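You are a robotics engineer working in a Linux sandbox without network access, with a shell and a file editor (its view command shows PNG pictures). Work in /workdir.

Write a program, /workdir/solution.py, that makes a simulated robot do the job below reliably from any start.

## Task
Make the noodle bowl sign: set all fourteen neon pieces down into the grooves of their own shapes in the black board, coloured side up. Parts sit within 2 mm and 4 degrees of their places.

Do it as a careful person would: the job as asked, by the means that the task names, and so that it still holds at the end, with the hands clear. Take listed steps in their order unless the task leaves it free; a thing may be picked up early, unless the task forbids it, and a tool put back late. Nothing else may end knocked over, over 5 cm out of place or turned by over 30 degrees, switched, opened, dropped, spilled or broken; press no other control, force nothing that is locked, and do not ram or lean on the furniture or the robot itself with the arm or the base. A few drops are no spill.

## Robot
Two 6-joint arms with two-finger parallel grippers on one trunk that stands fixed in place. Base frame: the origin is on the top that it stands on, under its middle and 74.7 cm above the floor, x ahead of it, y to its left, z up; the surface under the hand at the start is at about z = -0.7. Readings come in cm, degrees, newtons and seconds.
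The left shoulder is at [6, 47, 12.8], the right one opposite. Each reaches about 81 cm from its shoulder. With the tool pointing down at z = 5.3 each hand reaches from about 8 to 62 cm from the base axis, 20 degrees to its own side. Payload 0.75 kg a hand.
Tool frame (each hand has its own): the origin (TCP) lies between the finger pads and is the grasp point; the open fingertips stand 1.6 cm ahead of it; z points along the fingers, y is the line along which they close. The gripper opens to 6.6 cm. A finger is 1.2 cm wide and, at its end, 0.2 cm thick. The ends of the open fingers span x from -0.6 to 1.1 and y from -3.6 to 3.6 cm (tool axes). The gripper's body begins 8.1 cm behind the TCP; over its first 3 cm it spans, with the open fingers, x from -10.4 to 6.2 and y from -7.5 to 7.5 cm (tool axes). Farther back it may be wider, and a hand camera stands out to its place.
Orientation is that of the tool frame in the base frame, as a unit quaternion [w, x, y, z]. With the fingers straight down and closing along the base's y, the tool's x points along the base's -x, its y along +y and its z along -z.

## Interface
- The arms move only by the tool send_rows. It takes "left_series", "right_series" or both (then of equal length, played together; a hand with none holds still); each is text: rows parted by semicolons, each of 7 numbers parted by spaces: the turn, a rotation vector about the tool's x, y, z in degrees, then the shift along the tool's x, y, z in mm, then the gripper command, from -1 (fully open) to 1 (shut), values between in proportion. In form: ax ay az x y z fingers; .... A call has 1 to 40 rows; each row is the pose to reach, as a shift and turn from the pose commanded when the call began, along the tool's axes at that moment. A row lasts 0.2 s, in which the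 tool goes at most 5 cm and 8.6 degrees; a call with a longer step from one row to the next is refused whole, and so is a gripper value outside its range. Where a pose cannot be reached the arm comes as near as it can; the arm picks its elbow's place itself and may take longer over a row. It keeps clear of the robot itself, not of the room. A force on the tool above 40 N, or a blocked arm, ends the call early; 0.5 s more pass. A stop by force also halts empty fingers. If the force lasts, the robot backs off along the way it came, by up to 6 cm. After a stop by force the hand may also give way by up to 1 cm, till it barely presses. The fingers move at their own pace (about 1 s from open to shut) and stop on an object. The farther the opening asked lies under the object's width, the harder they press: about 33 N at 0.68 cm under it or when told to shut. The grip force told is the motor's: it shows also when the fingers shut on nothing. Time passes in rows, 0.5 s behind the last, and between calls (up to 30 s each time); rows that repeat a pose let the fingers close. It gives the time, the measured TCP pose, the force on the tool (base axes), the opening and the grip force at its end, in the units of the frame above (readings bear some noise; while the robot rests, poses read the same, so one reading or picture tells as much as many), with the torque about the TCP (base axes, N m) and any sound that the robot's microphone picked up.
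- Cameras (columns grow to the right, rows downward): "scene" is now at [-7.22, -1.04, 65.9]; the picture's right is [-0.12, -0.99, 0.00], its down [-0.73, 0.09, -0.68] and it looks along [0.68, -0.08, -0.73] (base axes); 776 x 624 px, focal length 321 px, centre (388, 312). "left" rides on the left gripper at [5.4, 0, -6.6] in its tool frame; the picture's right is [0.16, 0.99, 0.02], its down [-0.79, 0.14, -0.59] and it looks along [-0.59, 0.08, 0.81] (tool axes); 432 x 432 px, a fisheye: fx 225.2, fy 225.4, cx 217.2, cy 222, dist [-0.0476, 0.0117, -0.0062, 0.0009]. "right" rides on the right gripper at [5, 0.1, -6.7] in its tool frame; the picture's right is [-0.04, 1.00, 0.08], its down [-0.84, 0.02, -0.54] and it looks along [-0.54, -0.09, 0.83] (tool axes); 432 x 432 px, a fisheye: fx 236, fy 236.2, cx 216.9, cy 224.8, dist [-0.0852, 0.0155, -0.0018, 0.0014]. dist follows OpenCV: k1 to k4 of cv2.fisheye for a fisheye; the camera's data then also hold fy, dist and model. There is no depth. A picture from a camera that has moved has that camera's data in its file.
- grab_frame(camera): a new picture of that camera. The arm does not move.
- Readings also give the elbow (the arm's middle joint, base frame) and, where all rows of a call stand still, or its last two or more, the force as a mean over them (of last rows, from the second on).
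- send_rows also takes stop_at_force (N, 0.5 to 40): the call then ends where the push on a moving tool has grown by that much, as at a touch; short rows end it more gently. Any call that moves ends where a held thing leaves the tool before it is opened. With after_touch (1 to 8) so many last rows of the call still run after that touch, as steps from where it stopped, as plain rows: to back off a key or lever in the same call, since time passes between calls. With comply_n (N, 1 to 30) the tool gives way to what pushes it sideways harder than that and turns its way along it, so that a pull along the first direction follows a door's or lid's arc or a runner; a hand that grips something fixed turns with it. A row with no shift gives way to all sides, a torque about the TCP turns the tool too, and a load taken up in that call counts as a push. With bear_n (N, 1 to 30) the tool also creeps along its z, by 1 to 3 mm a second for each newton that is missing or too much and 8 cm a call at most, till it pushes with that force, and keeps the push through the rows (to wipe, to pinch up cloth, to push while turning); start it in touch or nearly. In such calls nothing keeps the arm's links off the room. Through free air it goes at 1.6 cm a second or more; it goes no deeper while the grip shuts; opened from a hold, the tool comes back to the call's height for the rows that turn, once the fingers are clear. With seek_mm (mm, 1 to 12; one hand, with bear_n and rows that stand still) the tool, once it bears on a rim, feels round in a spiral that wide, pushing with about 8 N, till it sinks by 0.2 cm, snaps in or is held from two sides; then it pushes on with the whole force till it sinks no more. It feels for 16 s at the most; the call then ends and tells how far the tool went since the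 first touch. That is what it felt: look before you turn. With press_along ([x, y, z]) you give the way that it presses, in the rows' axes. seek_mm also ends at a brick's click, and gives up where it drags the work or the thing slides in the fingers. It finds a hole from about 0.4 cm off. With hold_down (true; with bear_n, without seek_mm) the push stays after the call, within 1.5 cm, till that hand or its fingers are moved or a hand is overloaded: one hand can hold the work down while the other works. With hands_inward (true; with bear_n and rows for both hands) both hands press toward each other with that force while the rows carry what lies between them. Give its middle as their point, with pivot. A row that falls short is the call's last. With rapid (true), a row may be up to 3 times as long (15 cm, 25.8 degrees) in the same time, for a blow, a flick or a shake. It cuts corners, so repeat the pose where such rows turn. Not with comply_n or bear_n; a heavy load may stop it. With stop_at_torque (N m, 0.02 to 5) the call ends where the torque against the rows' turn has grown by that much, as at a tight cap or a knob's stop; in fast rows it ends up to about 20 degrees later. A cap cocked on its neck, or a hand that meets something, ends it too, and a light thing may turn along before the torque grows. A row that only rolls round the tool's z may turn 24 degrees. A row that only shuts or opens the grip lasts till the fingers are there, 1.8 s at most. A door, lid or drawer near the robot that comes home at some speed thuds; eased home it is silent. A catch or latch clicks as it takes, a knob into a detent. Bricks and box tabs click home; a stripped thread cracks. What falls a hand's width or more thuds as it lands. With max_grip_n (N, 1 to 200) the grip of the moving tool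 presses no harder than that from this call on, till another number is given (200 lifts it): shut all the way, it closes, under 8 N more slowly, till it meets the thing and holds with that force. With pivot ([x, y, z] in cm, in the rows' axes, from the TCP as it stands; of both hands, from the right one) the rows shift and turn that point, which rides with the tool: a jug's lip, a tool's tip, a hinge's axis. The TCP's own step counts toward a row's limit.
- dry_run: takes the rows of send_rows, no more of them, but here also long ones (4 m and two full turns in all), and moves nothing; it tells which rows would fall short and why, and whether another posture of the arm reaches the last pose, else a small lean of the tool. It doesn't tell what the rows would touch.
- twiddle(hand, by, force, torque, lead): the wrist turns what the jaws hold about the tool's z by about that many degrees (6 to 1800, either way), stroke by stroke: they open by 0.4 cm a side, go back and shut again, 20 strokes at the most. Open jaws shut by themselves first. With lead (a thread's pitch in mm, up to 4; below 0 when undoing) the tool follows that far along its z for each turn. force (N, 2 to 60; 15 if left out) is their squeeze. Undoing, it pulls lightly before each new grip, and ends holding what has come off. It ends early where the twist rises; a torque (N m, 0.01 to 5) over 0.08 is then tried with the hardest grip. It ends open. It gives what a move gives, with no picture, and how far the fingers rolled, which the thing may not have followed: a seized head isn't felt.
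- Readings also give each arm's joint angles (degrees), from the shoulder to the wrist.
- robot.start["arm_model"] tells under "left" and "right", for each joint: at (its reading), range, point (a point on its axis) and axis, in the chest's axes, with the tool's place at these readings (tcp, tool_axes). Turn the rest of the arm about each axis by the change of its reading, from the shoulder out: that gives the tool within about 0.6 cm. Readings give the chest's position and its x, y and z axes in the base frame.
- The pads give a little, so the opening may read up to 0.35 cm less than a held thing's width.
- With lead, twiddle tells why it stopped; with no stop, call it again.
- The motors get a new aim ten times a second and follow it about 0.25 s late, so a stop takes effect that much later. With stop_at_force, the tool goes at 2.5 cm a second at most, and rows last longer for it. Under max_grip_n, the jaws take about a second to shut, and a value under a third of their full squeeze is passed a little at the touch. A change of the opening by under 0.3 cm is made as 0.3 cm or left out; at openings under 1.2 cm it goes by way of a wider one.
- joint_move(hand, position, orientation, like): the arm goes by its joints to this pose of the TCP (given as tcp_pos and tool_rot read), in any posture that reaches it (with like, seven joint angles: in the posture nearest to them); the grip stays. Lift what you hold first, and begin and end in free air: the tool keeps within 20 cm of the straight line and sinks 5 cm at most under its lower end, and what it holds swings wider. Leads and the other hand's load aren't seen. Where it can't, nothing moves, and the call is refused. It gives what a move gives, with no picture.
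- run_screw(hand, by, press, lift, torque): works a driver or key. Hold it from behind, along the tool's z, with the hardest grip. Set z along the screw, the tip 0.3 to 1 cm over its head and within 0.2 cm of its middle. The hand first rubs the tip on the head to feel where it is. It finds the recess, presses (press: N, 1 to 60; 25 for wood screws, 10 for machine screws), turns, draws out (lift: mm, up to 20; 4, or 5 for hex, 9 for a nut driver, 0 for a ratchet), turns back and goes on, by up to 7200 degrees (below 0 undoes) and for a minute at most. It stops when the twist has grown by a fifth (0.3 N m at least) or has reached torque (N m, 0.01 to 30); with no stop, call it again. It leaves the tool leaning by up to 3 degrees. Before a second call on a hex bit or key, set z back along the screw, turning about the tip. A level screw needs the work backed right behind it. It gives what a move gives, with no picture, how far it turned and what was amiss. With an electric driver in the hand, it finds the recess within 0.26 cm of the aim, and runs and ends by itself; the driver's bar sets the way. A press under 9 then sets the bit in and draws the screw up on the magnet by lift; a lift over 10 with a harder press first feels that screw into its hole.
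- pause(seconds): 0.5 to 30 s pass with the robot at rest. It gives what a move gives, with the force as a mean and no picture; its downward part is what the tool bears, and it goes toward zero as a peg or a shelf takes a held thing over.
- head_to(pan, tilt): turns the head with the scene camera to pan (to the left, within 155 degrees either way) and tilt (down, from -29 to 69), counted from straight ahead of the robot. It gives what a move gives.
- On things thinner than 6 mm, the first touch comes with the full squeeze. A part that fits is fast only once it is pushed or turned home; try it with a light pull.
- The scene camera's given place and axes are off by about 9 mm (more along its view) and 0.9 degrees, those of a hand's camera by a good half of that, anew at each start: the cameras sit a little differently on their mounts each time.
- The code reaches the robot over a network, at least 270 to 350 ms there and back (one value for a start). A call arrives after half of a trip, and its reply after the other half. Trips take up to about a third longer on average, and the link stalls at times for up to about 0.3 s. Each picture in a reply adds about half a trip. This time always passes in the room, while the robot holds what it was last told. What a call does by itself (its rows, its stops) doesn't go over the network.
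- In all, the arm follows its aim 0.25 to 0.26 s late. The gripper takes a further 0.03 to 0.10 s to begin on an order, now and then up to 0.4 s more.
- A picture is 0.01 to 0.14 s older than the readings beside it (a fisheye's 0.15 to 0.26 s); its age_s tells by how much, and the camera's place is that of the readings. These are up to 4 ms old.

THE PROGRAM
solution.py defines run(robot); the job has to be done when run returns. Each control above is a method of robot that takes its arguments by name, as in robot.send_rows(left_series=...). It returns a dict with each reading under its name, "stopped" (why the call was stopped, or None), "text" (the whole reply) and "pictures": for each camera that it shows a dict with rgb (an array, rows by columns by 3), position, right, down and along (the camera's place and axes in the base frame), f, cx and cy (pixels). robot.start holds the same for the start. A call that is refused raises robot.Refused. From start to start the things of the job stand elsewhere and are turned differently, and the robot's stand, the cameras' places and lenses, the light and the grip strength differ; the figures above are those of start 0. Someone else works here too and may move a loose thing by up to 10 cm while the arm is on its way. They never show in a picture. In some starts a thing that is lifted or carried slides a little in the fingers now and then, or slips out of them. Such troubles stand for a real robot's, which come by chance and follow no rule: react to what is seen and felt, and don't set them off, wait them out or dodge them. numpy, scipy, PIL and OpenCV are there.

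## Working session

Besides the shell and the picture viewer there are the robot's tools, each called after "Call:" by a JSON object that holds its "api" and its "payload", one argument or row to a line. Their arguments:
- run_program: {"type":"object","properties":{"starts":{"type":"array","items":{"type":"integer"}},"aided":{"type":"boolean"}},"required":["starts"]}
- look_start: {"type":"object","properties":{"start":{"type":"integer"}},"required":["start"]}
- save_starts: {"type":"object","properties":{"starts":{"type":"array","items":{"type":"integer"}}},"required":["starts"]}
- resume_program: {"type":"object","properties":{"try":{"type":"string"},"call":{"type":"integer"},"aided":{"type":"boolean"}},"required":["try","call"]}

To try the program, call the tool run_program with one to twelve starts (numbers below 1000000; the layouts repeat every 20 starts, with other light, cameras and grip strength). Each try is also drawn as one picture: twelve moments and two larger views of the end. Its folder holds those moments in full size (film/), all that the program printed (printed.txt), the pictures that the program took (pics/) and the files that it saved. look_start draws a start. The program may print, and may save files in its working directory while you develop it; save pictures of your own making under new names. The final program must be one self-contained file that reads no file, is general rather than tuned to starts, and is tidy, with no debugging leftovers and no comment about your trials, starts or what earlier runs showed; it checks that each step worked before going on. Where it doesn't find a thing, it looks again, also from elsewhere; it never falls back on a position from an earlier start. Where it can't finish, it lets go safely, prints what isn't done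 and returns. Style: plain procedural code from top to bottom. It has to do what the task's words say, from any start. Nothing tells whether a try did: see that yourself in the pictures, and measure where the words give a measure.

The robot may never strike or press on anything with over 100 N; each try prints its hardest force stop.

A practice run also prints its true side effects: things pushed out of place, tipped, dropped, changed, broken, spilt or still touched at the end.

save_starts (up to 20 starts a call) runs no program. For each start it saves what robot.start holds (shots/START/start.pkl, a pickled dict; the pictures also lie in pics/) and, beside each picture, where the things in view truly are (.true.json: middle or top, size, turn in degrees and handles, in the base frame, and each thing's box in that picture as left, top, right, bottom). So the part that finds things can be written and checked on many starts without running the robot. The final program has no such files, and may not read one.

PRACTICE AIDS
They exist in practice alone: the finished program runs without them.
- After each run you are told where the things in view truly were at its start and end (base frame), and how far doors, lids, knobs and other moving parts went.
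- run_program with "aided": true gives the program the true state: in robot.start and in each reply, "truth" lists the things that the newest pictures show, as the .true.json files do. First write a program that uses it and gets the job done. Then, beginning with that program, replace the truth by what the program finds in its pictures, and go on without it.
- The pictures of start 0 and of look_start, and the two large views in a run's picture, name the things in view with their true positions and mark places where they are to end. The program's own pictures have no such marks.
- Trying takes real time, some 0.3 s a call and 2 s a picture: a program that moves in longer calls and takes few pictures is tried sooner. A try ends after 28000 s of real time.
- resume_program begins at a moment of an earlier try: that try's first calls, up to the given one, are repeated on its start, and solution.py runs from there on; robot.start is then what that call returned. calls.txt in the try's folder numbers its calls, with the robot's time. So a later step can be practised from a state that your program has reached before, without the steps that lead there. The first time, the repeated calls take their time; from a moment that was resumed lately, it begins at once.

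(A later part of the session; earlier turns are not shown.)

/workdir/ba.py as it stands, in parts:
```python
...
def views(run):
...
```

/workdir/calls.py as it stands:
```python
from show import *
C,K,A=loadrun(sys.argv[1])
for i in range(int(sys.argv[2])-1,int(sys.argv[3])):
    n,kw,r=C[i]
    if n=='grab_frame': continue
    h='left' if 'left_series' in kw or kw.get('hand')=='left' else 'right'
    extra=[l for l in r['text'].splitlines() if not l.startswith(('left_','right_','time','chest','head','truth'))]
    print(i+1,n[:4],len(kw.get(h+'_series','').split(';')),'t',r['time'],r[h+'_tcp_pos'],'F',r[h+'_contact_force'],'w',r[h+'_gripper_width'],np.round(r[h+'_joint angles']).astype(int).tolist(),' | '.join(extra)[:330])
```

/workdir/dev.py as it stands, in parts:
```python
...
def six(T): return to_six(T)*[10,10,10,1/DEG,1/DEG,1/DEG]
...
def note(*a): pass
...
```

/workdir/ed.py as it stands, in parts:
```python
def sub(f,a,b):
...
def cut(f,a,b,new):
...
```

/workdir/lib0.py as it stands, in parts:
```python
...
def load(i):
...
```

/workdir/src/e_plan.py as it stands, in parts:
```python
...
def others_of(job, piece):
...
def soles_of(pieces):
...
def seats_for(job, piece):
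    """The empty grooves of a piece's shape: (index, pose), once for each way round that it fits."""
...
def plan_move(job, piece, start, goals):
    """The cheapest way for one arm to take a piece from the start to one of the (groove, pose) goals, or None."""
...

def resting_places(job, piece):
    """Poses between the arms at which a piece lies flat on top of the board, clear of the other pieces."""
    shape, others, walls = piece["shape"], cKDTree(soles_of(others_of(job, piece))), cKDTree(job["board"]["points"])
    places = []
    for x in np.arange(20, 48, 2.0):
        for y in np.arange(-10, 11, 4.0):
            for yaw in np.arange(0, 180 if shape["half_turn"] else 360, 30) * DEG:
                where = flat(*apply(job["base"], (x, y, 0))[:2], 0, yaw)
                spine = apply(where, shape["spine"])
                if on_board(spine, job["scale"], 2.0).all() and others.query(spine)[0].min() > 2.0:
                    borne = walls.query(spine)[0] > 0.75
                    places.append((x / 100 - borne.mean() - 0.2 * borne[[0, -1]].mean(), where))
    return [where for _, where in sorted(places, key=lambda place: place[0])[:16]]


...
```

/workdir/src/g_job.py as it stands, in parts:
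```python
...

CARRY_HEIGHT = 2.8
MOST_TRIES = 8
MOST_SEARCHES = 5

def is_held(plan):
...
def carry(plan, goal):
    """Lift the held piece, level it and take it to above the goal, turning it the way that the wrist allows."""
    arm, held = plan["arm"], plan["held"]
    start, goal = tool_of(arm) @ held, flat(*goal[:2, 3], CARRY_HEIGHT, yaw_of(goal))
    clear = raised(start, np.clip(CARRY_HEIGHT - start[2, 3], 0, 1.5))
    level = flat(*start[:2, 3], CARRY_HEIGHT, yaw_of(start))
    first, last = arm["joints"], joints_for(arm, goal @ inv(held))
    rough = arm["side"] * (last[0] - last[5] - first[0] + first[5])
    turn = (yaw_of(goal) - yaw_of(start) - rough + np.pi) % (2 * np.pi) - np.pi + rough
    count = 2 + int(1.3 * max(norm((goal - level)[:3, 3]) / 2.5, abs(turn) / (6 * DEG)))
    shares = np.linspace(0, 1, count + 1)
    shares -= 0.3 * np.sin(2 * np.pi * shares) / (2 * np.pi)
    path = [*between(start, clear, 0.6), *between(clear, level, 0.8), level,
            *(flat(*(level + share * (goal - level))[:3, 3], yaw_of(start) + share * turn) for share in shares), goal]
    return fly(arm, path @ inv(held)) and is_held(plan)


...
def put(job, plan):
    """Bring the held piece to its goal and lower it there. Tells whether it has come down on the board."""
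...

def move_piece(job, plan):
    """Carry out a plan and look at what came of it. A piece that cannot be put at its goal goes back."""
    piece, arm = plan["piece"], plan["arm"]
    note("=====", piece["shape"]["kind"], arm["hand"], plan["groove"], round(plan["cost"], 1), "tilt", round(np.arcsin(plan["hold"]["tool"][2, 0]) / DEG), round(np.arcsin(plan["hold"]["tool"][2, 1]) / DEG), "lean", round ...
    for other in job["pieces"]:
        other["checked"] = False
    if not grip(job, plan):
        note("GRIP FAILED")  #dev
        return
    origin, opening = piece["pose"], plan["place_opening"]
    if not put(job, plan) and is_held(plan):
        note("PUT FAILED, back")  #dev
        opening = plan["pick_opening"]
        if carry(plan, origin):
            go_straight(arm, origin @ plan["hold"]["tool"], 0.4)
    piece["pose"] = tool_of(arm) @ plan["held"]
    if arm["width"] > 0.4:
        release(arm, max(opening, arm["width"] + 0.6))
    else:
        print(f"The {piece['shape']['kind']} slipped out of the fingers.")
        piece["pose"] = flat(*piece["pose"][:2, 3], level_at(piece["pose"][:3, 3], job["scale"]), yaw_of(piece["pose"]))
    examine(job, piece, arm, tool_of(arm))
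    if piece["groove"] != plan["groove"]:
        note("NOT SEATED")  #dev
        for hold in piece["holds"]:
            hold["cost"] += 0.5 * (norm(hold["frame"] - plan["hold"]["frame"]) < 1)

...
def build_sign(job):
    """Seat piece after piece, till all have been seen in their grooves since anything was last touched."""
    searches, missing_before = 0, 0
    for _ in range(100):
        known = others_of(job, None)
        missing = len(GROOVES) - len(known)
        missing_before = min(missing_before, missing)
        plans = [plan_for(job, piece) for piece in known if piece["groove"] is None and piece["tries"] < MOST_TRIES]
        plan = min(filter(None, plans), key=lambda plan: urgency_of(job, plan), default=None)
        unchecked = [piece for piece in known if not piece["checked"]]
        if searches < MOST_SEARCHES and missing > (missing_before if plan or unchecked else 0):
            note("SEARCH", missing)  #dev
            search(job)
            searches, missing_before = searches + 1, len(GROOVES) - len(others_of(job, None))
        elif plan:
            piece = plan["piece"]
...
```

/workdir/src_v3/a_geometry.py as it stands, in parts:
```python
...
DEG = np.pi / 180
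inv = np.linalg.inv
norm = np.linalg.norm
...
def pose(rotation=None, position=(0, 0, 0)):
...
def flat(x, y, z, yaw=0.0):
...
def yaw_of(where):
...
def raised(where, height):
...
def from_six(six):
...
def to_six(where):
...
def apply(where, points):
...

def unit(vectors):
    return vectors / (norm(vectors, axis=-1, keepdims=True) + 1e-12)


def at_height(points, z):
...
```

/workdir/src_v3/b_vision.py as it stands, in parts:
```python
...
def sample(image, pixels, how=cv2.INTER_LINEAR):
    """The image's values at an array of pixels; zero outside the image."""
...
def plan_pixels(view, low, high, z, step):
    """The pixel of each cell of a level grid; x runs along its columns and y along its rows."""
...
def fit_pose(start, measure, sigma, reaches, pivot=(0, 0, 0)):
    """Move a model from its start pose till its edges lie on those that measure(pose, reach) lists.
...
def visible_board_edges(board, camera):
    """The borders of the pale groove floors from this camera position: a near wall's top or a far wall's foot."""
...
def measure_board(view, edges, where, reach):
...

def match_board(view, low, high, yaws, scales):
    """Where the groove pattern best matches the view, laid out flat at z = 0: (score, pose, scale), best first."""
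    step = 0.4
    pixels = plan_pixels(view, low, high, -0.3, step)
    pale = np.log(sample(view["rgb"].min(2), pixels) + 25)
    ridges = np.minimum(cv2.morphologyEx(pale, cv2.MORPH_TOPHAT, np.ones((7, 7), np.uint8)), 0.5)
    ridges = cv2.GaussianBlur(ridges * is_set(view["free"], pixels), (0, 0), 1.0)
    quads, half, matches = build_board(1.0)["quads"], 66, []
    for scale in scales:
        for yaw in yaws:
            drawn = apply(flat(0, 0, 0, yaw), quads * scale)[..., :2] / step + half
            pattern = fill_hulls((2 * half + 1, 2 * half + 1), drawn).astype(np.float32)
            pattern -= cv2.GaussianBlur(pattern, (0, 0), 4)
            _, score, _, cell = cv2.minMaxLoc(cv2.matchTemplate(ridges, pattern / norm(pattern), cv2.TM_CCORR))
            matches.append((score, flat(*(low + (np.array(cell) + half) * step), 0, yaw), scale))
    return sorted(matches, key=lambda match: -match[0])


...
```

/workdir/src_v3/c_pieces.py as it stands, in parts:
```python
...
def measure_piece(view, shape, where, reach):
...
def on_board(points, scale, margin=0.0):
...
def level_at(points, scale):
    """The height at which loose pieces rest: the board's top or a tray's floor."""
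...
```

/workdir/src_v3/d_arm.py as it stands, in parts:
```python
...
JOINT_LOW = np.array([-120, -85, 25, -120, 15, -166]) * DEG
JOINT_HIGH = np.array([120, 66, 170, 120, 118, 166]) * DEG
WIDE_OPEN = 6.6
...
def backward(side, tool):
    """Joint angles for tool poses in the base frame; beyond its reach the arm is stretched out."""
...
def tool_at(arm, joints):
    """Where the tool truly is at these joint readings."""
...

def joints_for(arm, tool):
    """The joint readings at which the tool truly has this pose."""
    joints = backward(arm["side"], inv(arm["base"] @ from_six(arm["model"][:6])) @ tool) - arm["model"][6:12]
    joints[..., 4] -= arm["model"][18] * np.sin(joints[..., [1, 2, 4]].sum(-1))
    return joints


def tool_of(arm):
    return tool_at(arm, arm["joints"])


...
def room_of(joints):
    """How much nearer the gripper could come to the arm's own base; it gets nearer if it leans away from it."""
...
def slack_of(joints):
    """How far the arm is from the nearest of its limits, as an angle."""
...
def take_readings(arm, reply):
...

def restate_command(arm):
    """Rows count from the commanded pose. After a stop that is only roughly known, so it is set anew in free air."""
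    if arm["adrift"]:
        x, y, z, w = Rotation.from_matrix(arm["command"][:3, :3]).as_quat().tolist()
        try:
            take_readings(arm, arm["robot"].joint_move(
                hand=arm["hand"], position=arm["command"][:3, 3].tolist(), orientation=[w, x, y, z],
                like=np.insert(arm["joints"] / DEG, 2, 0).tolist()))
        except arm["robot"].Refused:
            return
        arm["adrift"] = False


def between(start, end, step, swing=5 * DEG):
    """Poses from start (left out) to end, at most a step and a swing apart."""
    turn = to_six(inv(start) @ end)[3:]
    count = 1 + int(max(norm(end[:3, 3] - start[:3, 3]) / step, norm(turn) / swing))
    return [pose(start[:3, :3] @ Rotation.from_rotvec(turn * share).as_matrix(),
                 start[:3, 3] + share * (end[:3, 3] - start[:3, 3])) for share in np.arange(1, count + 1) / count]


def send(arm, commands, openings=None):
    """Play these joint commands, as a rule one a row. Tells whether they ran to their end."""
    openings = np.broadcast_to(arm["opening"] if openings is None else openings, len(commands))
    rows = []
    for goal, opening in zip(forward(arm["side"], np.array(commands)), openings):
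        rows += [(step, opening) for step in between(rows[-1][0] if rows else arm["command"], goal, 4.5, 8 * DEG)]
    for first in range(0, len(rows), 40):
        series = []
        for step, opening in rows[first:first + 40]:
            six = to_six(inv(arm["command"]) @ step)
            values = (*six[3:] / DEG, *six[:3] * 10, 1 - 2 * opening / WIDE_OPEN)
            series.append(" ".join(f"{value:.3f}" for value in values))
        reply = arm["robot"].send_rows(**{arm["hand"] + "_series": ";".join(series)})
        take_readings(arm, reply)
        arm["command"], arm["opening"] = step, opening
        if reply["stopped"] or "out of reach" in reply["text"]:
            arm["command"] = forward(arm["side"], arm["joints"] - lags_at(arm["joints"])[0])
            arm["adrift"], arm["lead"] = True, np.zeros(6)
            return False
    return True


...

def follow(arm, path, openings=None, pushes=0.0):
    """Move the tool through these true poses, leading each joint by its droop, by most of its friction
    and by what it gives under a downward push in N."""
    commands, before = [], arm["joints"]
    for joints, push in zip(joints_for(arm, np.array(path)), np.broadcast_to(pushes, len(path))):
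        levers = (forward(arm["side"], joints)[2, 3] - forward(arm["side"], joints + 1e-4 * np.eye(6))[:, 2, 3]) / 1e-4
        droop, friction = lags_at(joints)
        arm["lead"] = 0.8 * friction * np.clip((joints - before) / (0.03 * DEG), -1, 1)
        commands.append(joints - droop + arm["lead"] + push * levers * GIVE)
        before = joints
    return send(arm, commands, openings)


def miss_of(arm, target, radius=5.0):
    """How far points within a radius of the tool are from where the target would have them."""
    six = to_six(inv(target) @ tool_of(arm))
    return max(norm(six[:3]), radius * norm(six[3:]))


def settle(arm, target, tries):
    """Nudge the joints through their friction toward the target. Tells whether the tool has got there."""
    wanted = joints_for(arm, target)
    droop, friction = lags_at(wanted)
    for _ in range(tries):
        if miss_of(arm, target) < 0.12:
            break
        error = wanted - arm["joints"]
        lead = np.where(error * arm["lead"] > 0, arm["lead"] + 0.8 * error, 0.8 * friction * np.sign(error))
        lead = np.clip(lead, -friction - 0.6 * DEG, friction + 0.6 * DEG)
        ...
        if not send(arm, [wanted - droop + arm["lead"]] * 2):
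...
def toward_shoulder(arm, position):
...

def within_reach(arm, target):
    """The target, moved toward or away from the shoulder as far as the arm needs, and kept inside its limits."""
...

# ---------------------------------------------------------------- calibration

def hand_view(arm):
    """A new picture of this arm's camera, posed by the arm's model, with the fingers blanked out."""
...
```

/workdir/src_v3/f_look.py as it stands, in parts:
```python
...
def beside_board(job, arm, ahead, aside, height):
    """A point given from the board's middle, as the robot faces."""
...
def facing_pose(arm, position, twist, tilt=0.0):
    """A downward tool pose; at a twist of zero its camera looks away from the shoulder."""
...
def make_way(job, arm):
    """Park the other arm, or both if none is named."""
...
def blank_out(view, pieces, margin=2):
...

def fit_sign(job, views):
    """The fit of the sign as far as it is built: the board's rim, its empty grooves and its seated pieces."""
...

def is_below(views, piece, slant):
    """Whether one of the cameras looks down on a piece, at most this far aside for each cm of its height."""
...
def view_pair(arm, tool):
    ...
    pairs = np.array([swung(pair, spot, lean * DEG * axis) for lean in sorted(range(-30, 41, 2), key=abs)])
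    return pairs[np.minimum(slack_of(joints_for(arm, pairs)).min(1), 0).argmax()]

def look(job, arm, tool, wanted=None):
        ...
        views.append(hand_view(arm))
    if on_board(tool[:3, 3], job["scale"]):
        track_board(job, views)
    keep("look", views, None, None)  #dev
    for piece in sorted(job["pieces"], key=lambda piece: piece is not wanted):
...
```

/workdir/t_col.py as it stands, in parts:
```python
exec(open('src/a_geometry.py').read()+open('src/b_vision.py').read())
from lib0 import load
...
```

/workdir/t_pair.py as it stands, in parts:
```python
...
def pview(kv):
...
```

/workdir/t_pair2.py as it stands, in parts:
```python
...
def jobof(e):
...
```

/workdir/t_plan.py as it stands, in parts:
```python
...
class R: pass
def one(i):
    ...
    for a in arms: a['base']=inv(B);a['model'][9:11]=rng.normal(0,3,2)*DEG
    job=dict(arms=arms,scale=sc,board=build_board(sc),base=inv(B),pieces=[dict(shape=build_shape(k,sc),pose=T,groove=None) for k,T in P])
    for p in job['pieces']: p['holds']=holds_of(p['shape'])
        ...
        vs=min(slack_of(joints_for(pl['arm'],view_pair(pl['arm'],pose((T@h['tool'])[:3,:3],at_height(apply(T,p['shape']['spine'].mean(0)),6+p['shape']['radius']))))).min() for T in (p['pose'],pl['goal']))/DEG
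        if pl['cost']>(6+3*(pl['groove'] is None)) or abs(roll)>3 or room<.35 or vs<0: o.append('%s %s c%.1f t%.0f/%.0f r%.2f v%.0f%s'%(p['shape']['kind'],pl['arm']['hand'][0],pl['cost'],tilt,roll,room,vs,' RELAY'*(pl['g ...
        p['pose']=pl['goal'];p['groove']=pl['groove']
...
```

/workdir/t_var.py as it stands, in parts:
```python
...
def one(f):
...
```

```bash
cd /workdir && python3 calls.py 009_start19 272 284 | cut -c1-330; sed -n 120,136p runs/009_start19/notes.txt | cut -c1-140; grep -h STOPPED runs/011*/notes.txt | cut -c1-170
```

```text
273 send 10 t 510.9 [30.84, -2.7, 20.04] F [7.5, 13.0, 5.1] w 6.6 [61, 45, 0, 25, 0, 118, 3] right joints allow a turn about the tool's z of: [170.0, -170.0] | stops so far: 1, the hardest at 59 N
275 send 6 t 513.5 [37.19, -7.5, 19.99] F [-5.3, -5.9, -5.3] w 6.6 [52, 43, 0, 29, -2, 117, -6] right joints allow a turn about the tool's z of: [180.0, -160.0] | stops so far: 1, the hardest at 59 N
277 send 27 t 520.5 [30.56, -58.27, 21.72] F [3.4, -1.5, 0.9] w 6.6 [-24, -16, 0, 109, -1, 88, -7] right joints allow a turn about the tool's z of: [180.0, -160.0] | stops so far: 1, the hardest at 59 N
278 send 24 t 522.5 [33.52, -2.14, 16.14] F [-1.6, 2.9, 0.7] w 6.6 [60, 55, 0, 14, 1, 110, 37] left hand out of reach, approached as far as the arm can: row 5 (row 5: the arm is stretched; short by 2.1 cm and 3.0 degrees) | left joints allow a turn about the tool's z of: [210.0, -130.0] | stops so far: 1, the hardest at 59 N
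280 send 31 t 526.9 [0.96, 12.79, 7.54] F [1.2, 7.3, 0.0] w 6.6 [103, 4, 0, 116, -8, 59, -2] left hand out of reach, approached as far as the arm can: row 14 (row 14: the arm would meet the robot's body; short by 1.2 cm and 2.0 degrees) | left joints allow a turn about the tool's z of: [170.0, -170.0] | stops so far: 1, the hard
282 send 40 t 531.3 [22.81, 25.29, 1.24] F [-0.7, 0.6, 0.9] w 6.55 [50, -4, 0, 142, 7, 31, -163] left hand out of reach, approached as far as the arm can: row 14 (row 14: joint 6 at its end (1 is at the shoulder); short by 1.3 cm and 4.0 degrees) | left joints allow a turn about the tool's z of: [10.0, -340.0] | stops so far: 2,
283 send 31 t 538.3 [32.44, 11.04, 20.29] F [-7.6, 10.1, -5.3] w 6.6 [53, 22, 0, 64, 2, 100, 6] left joints allow a turn about the tool's z of: [180.0, -160.0] | stops so far: 2, the hardest at 59 N
284 join 1 t 539.3 [32.48, 11.02, 20.58] F [-6.5, 11.3, -4.8] w 6.6 [53, 22, 0, 63, 2, 101, 6] stops so far: 2, the hardest at 59 N
247 SEARCH 1
251   off bowl arc 0 [ 1.5 -1.3  2.7] 2
251   off zigzag 6 [ 2.3 -5.2 -1.9] 2
251   off foot bar 2 [ 1.2 -1.6  0.1] 6
255   off bowl arc 0 [ 1.6 -1.3  2.7] 2
255   off zigzag 6 [ 2.3 -5.6 -2.2] 2
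255   off foot bar 2 [ 0.5 -1.4  1.7] 7
272 track 1622 1.0 [ 2.1 -0.5 -0.0 -0.1 -0.0  0.0]
276 track 2099 1.0 [ 0.0 -0.1 -0.3 -0.1  0.1 -0.1]
282 STOPPED send_rows stopped in row 15 (left hand): the force on the tool passed its limit at 49 N (the readings are from after the stop); 
287 track 1885 0.98 [ 0.5 -0.7 -0.2 -0.1  0.0  0.0]
287 found steam wave 1.0 [  4.2 -27.8  -0.6] 2
287 UNCONFIRMED steam wave None [1.0 1.0] [0.0 0.0] 0.0
287   off accent hook 13 [0.4 3.8 4.4] 2
291 found steam wave 1.0 [  6.5 -36.0  -0.6] 1
295 track 1163 0.99 [ 0.1 -0.1  0.3 -0.0 -0.0 -0.0]
295   off accent hook 13 [0.5 1.5 1.8] 1
179 STOPPED send_rows stopped in row 7 (right hand): the held thing left the tool; the commanded pose is now the measured one
302 STOPPED send_rows stopped in row 6 (right hand): the held thing left the tool; the commanded pose is now the measured one
884 STOPPED send_rows stopped in row 7 (left hand): the held thing left the tool; the commanded pose is now the measured one
1087 STOPPED send_rows stopped in row 9 (right hand): the held thing left the tool; the commanded pose is now the measured one
184 STOPPED short  row 9 (row 9: joint 6 at its end (1 is at the shoulder); short by 0.2 cm and 6.0 degrees)
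212 STOPPED short  row 9 (row 9: joint 6 at its end (1 is at the shoulder); short by 0.3 cm and 6.0 degrees)
240 STOPPED short  row 9 (row 9: joint 6 at its end (1 is at the shoulder); short by 0.3 cm and 6.0 degrees)
```

```bash
cd /workdir && python3 - <<'E'
from ed import *
sub('a_geometry.py','''def unit(vectors):''','''def nearest_turn(angle, near):
    """The angle, changed by whole turns so as to lie within half a turn of another."""
    return (angle - near + np.pi) % (2 * np.pi) - np.pi + near


def unit(vectors):''')
cut('d_arm.py','def joints_for','def tool_of','''def joints_for(arm, tool, twist=0.0):
    """The joint readings at which the tool truly has this pose, with the wrist near the given twist."""
    joints = backward(arm["side"], inv(arm["base"] @ from_six(arm["model"][:6])) @ tool) - arm["model"][6:12]
    joints[..., 4] -= arm["model"][18] * np.sin(joints[..., [1, 2, 4]].sum(-1))
    joints[..., 5] = nearest_turn(joints[..., 5], twist)
    return joints


''')
sub('d_arm.py','1 - 2 * opening / WIDE_OPEN)','max(1 - 2 * opening / WIDE_OPEN, -1))')
sub('d_arm.py','''        reply = arm["robot"].send_rows(**{arm["hand"] + "_series": ";".join(series)})
''','''        try:
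            reply = arm["robot"].send_rows(**{arm["hand"] + "_series": ";".join(series)})
        except arm["robot"].Refused:
            return False
''')
sub('d_arm.py','''def follow(arm, path, openings=None, pushes=0.0):
    """Move the tool through these true poses, leading each joint by its droop, by most of its friction
''','''def drive(arm, series, openings=None, pushes=0.0):
    """Move the arm through these joint readings, leading each joint by its droop, by most of its friction
''')
sub('d_arm.py','zip(joints_for(arm, np.array(path)), np.broadcast_to(pushes, len(path)))','zip(series, np.broadcast_to(pushes, len(series)))')
sub('d_arm.py','''def miss_of(''','''def follow(arm, path, pushes=0.0):
    """Move the tool through these true poses, all near its present one."""
    return drive(arm, joints_for(arm, np.array(path), arm["joints"][5]), pushes=pushes)


def go_straight(arm, target, step):
    return follow(arm, between(tool_of(arm), target, step))


def miss_of(''')
sub('d_arm.py','wanted = joints_for(arm, target)','wanted = joints_for(arm, target, arm["joints"][5])')
cut('d_arm.py','def within_reach','# ---------------------------------------------------------------- calibration','''def reachable_joints(arm, target, twist=0.0):
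    """Joint readings inside the arm's limits for the target, moved toward or away from the shoulder if need be."""
    inward = 0.25 * toward_shoulder(arm, target[:3, 3])
    choices = np.tile(target, (200, 1, 1))
    choices[:, :3, 3] += np.outer(sorted(range(-80, 120), key=abs), inward)
    joints = joints_for(arm, choices, twist)
    return np.clip(joints[np.argmax((joints[:, 2] > JOINT_LOW[2]) & (room_of(joints) > 0))], JOINT_LOW, JOINT_HIGH)


def fly(arm, path):
    """Follow a path that ends in free air, as nearly as the arm can."""
    series = [arm["joints"]]
    for tool in path:
        series.append(reachable_joints(arm, tool, series[-1][5]))
    return drive(arm, series[1:]) and restate_command(arm)


def joint_steps(arm, first, last, step):
    """Joint readings from first (left out) to last, between which the tool goes at most a step."""
    fine = tool_at(arm, np.linspace(first, last, 21))
    pace = 20 * to_six(inv(fine[:-1]) @ fine[1:])
    count = 2 + int(max(norm(pace[:, :3], axis=1).max() / step, norm(pace[:, 3:], axis=1).max() / (7 * DEG)))
    return list(np.linspace(first, last, count)[1:])


def travel(arm, target):
    """Take the empty hand to a pose above the work, by a way that stays well over the pieces, and open it."""
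    first, last = arm["joints"], reachable_joints(arm, target)
    height = min(10, 4 + 0.4 * miss_of(arm, tool_at(arm, last), 15))
    up, over = (reachable_joints(arm, raised(tool_at(arm, end), max(0, height - tool_at(arm, end)[2, 3])), end[5])
                for end in (first, last))
    rise = joint_steps(arm, first, up, 2)
    rest = joint_steps(arm, up, over, 3) + joint_steps(arm, over, last, 2) + [last]
    return drive(arm, rise + rest, [arm["opening"]] * len(rise) + [WIDE_OPEN] * len(rest)) and restate_command(arm)

''')
cut('d_arm.py','def restate_command','def between','''def restate_command(arm):
    """Rows count from the commanded pose. After a stop that is only roughly known, so it is set anew in free air."""
    if arm["adrift"]:
        x, y, z, w = Rotation.from_matrix(arm["command"][:3, :3]).as_quat().tolist()
        try:
            take_readings(arm, arm["robot"].joint_move(
                hand=arm["hand"], position=arm["command"][:3, 3].tolist(), orientation=[w, x, y, z],
                like=np.insert(arm["joints"] / DEG, 2, 0).tolist()))
        except arm["robot"].Refused:
            return False
        arm["adrift"] = False
    return True


''')
sub('g_job.py','turn = (yaw_of(goal) - yaw_of(start) - rough + np.pi) % (2 * np.pi) - np.pi + rough','turn = nearest_turn(yaw_of(goal) - yaw_of(start), rough)')
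sub('f_look.py','''    return pairs[np.minimum(slack_of(joints_for(arm, pairs)).min(1), 0).argmax()]''','''    return pairs[np.minimum(slack_of(joints_for(arm, pairs) * (1, 1, 1, 1, 1, 0)).min(1), 0).argmax()]''')
E
grep -h "REFUSED" runs/0*/notes.txt | cut -c1-200 | head
```

```text
80 REFUSED send_rows row 28 steps farther than a row can; nothing moved
121 REFUSED send_rows row 28 steps farther than a row can; nothing moved
```

```bash
cd /workdir && python3 - <<'E'
from ed import *
sub('d_arm.py','''            return False
        arm["adrift"] = False
    return True
''','''            return
        arm["adrift"] = False
''')
sub('d_arm.py','''def fly(arm, path):''','''def drive_clear(arm, series, openings=None):
    """Drive to an end in free air."""
    done = drive(arm, series, openings)
    if done:
        restate_command(arm)
    return done


def fly(arm, path):''')
sub('d_arm.py','drive(arm, series[1:]) and restate_command(arm)','drive_clear(arm, series[1:])')
sub('d_arm.py','''drive(arm, rise + rest, [arm["opening"]] * len(rise) + [WIDE_OPEN] * len(rest)) and restate_command(arm)''','''drive_clear(arm, rise + rest, [arm["opening"]] * len(rise) + [WIDE_OPEN] * len(rest))''')
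cut('e_plan.py','def resting_places',None,'''def lies_on_board(job, piece):
    return piece["groove"] is None and on_board(apply(piece["pose"], piece["shape"]["spine"]), job["scale"]).any()


def resting_places(job, piece):
    """Poses between the arms at which a piece lies flat on top of the board, clear of the other pieces
    and of the grooves that those on top of the board are waiting for."""
    shape, others, walls = piece["shape"], others_of(job, piece), cKDTree(job["board"]["points"])
    awaited = [dict(other, pose=seat) for other in others if lies_on_board(job, other)
               for _, seat in seats_for(job, other)[:1]]
    taken, places = cKDTree(soles_of(others + awaited)), []
    for x in np.arange(20, 48, 2.0):
        for y in np.arange(-10, 11, 4.0):
            for yaw in np.arange(0, 180 if shape["half_turn"] else 360, 30) * DEG:
                where = flat(*apply(job["base"], (x, y, 0))[:2], 0, yaw)
                spine = apply(where, shape["spine"])
                if on_board(spine, job["scale"], 2.0).all() and taken.query(spine)[0].min() > 2.0:
                    borne = walls.query(spine)[0] > 0.75
                    places.append((x / 100 - borne.mean() - 0.2 * borne[[0, -1]].mean(), where))
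    return [where for _, where in sorted(places, key=lambda place: place[0])[:16]]


def plan_for(job, piece):
    """The next move of a piece: into a groove, or else to where it can be gripped anew or is out of the way.
    None if there is none, or if it has only to wait till its groove is uncovered."""
    seats = seats_for(job, piece)
    loose = cKDTree(soles_of([other for other in others_of(job, piece) if other["groove"] is None])[:, :2])
    uncovered = [seat for seat in seats if loose.query(apply(seat[1], piece["shape"]["spine"])[:, :2])[0].min() > 1]
    plans = [plan_move(job, piece, piece["pose"], uncovered)]
    if not plans[0] and (uncovered or lies_on_board(job, piece)):
        for place in resting_places(job, piece):
            first = plan_move(job, piece, piece["pose"], [(None, place)])
            second = first and plan_move(job, piece, place, seats)
            plans.append(second and dict(first, cost=first["cost"] + second["cost"]))
    return min(filter(None, plans), key=lambda plan: plan["cost"], default=None)


def urgency_of(job, plan):
    """First clear the board; then come pieces that need room on it to rest, and the hook, which lies hemmed in."""
    piece, resting = plan["piece"], plan["groove"] is None
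    if lies_on_board(job, piece):
        return 0, resting * (1 + piece["tries"]), -piece["pose"][2, 3]
    return (1, -resting * piece["shape"]["radius"], piece["shape"]["kind"] != "accent hook", plan["arm"]["parked"],
            plan["cost"])

''')
E
python3 t_plan.py 0 8 | cut -c1-160
cat t_board.py
```

```text
0 14 1s relays 0 LEFT [] accent hook r c4.2 t35/0 r0.65 v-9 | chopstick r c0.5 t0/0 r0.65 v-0 | letter O r c1.2 t0/0 r0.54 v-8
exec(open('src/a_geometry.py').read()+open('src/b_vision.py').read())
from lib0 import load
import time
np.set_printoptions(linewidth=200,suppress=True,precision=2)
for k in KINDS:
    s=build_shape(k,1)['sole'];print(k,np.ptp(s,axis=0)[:2],build_shape(k,1)['spine'].mean(0))
for i in range(40):
    s,t=load(i);t0=time.time()
    v=make_view(s['pictures']['scene']);r=find_board(v)
    if not r: print(i,'none');continue
    B=inv(r[0]);b=t[0];o=''
    for c in('left','right'):
        h=make_view(s['pictures'][c]);h['pose']=r[0]@h['told'];h['free'][200:,:135]=0;h['free'][200:,270:]=0
        f=find_hand_camera(h,build_board(r[1]));o+=' %s'%(f and (f['hits'],round(f['share'],2)),)
        g=s['pictures'][c]['rgb'].max(2)>28;ys,xs=np.nonzero(cv2.erode(g.astype(np.uint8),np.ones((3,3),np.uint8)));rr=np.hypot(xs-h['centre'][0],ys-h['centre'][1]);o+=' R%.0f/%.0f'%(rr.max(),h['focal'][0])
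    print(i,B[:3,3]-[*b['centre'][:2],b['foot_top_z'][1]],round((yaw_of(B)/DEG-b['yaw']+180)%360-180,1),r[1],round(b['size'][0]/38,3),r[2]['hits'],round(r[2]['share'],2),o,'%.1f'%(time.time()-t0))multiprocessing.pool.RemoteTraceback: 
"""
Traceback (most recent call last):
  File "/workdir/t_plan.py", line 13, in one
    pl=min(filter(None,plans),key=lambda pl:urgency_of(job,pl),default=None)
  File "/workdir/t_plan.py", line 13, in <lambda>
    pl=min(filter(None,plans),key=lambda pl:urgency_of(job,pl),default=None)
                                            ~~~~~~~~~~^^^^^^^^
  File "<string>", line 1071, in urgency_of
KeyError: 'tries'
"""

The above exception was the direct cause of the following exception:

Traceback (most recent call last):
  File "/workdir/t_plan.py", line 25, in <module>
    for l in p.imap(one,range(int(sys.argv[1]),int(sys.argv[2]))): print(l,flush=True)
             ~~~~~~^^^^^^^^^^^^^^^^^^^^^^^^^^^^^^^^^^^^^^^^^^^^^^
KeyError: 'tries'
```

```bash
cd /workdir && sed -i "s/pose=T,groove=None)/pose=T,groove=None,tries=0)/; s/ or vs<0:/:/" t_plan.py && python3 - <<'E'
from ed import *
sub('b_vision.py','''def match_board(view, low, high, yaws, scales):
    """Where the groove pattern best matches the view, laid out flat at z = 0: (score, pose, scale), best first."""
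    step = 0.4
    pixels = plan_pixels(view, low, high, -0.3, step)
    pale = np.log(sample(view["rgb"].min(2), pixels) + 25)
''','''def match_board(view, low, high, yaws, scales, empty=True):
    """Where the groove pattern best matches the view, laid out flat at z = 0: (score, pose, scale), best first."""
    step = 0.4
    pixels = plan_pixels(view, low, high, -0.3 if empty else 0.3, step)
    pale = np.log(sample(view["rgb"].min(2) if empty else view["grey"], pixels) + 25)
''')
cut('f_look.py','def fit_sign','def is_below','''def fit_sign(job, views, doubt=0.25):
    """The fit of the sign as far as it is built: the board's rim, its empty grooves and its seated pieces."""
    known = others_of(job, None)
    boards = [(blank_out(view, known, 7), visible_board_edges(job["board"], view["pose"][:3, 3])) for view in views]
    seated = [(blank_out(view, others_of(job, piece)), piece) for view in views for piece in known
              if piece["groove"] is not None and is_below([view], piece, 1.6)]

    def measure(where, reach):
        parts = [measure_board(view, edges, where, reach) for view, edges in boards]
        for view, piece in seated:
            points, gain, offsets = measure_piece(view, piece["shape"], where @ piece["pose"], reach)
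            parts.append((apply(piece["pose"], points[::2]), gain[::2] @ piece["pose"][:3, :3].T, offsets[::2]))
        return parts

    return fit_pose(np.eye(4), measure, (doubt, doubt, 0.1, 0.2 * DEG, 0.2 * DEG, 4 * doubt * DEG),
                    (12, 10, 8, 6, 5, 4), at_height(views[0]["pose"][:3, 3], 0))


def shift_frame(job, slide):
    """The board has slid: give all that does not lie on it in its new frame."""
    back = inv(flat(*slide[:2, 3], 0, yaw_of(slide)))
    for holder in (job, *job["arms"]):
        holder["base"] = back @ holder["base"]
    for piece in others_of(job, None):
        if not on_board(piece["pose"][:3, 3], job["scale"]):
            piece["pose"] = back @ piece["pose"]


def track_board(job, views):
    """The board lies loose, so follow it in every view of it. False if it is plainly not where it was."""
    fit = fit_sign(job, views)
    note("track", fit["hits"], round(fit["share"], 2), fit["moved"] * [10, 10, 10, 57, 57, 57])  #dev
    if fit["hits"] > 80 and fit["share"] > 0.6:
        shift_frame(job, fit["pose"])
        for view in views:
            view["pose"] = inv(fit["pose"]) @ view["pose"]
    job["astray"] = fit["count"] > 80 and fit["share"] < 0.5
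    return not job["astray"]


def recover_board(job):
    """Find the board anew from high above, after it has been moved."""
    for arm in sorted(job["arms"], key=lambda arm: arm["parked"]):
        make_way(job, arm)
        travel(arm, facing_pose(arm, beside_board(job, arm, -4, 6, 22), 0))
        view = hand_view(arm)
        for _, where, _ in match_board(view, np.array([-40, -40]), (40, 40), np.arange(-30, 31, 3) * DEG,
                                       [job["scale"]], empty=False)[:3]:
            fit = fit_sign(job, [dict(view, pose=inv(where) @ view["pose"])], 1.0)
            if fit["hits"] > 200 and fit["share"] > 0.75:
                shift_frame(job, where @ fit["pose"])
                return


''')
E
grep -h " track " runs/009*/notes.txt runs/011*/notes.txt | awk '{print $3/($4+0.001), $4}' | awk '$1>80' | sort -k2 -n | awk '{print $2}' | head -12 | tr '\n' ' '
cat > t_refind.py <<'E'
from t_pair2 import *
def one(f):
    out=[];rng=np.random.default_rng(1)
    for e in pickle.load(open(f,'rb')):
        v=pview(e['views'][0]);c=v['pose'][:3,3]
        if c[2]<22 or not on_board(c,e['scale'],-2): continue
        job=jobof(e);n=sum(p['groove'] is not None for p in job['pieces'])
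        S=flat(*unit(rng.normal(size=2))*rng.uniform(1.5,10),0,rng.uniform(-20,20)*DEG);view=dict(v,pose=S@v['pose'])
        f0=fit_sign(job,[view]);res=None
        for i,(_, where, _) in enumerate(match_board(view, np.array([-40, -40]), (40, 40), np.arange(-30, 31, 3) * DEG,[job["scale"]], empty=False)[:3]):
            fit = fit_sign(job, [dict(view, pose=inv(where) @ view["pose"])], 1.0)
            if fit["hits"] > 200 and fit["share"] > 0.75:
                d=six(inv(S)@where@fit['pose']);res=(i,norm(d[:2]),abs(d[5]));break
        out.append((n,f0['share'],fit['share'],*(res or (9,0,0))))
    return out
from multiprocessing import Pool
with Pool(2) as p: R=np.array(sum(p.map(one,sorted(glob.glob('pairs/*.pkl'))),[]))
print(len(R),'wrong-pose share',np.percentile(R[:,1],[50,90,100]),'found',np.bincount(R[:,3].astype(int)),'err',np.percentile(R[:,4],[50,90,100]),np.percentile(R[:,5],[50,100]));print(R[R[:,3]==9][:8])
E
python3 t_refind.py
```

```text
0.68 0.73 0.78 0.78 0.78 0.79 0.8 0.8 0.81 0.81 0.82 0.83 149 wrong-pose share [0.14 0.41 0.98] found [149] err [0.21 0.58 1.6 ] [0.02 0.21]
[]
```

```bash
cd /workdir && python3 - <<'E'
from ed import *
sub('f_look.py','''    if on_board(tool[:3, 3], job["scale"]):
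        track_board(job, views)
''','''    if on_board(tool[:3, 3], job["scale"]) and not track_board(job, views):
        return
''')
sub('g_job.py','''def move_piece(job, plan):''','''def put_back(job, plan, origin):
    """Return the held piece to where it came from, or failing that lower it where it is."""
    arm = plan["arm"]
    if carry(plan, origin):
        go_straight(arm, origin @ plan["hold"]["tool"], 0.4)
    elif arm["width"] > EMPTY:
        here = (tool_of(arm) @ plan["held"])[:3, 3]
        go_straight(arm, raised(tool_of(arm), level_at(here, job["scale"]) + 0.5 - here[2]), 0.4)


def move_piece(job, plan):''')
sub('g_job.py','''    if not put(job, plan) and is_held(plan):''','''    if not put(job, plan) and arm["width"] > EMPTY:''')
sub('g_job.py','''        if carry(plan, origin):
            go_straight(arm, origin @ plan["hold"]["tool"], 0.4)
    piece["pose"] = tool_of(arm) @ plan["held"]
    if arm["width"] > 0.4:''','''        put_back(job, plan, origin)
    piece["pose"] = tool_of(arm) @ plan["held"]
    if arm["width"] > EMPTY:''')
sub('g_job.py','CARRY_HEIGHT = 2.8\n','CARRY_HEIGHT = 2.8\nEMPTY = 0.4\n')
sub('g_job.py','''    for _ in range(100):
''','''    for _ in range(100):
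        if job.pop("astray", False):
            note("FAIL astray")  #dev
            recover_board(job)
''')
E
./mk.sh final && python3 lint.py; ./mk.sh
```

```text
1503 solution.py
unused set()
long []
1573 solution.py
```

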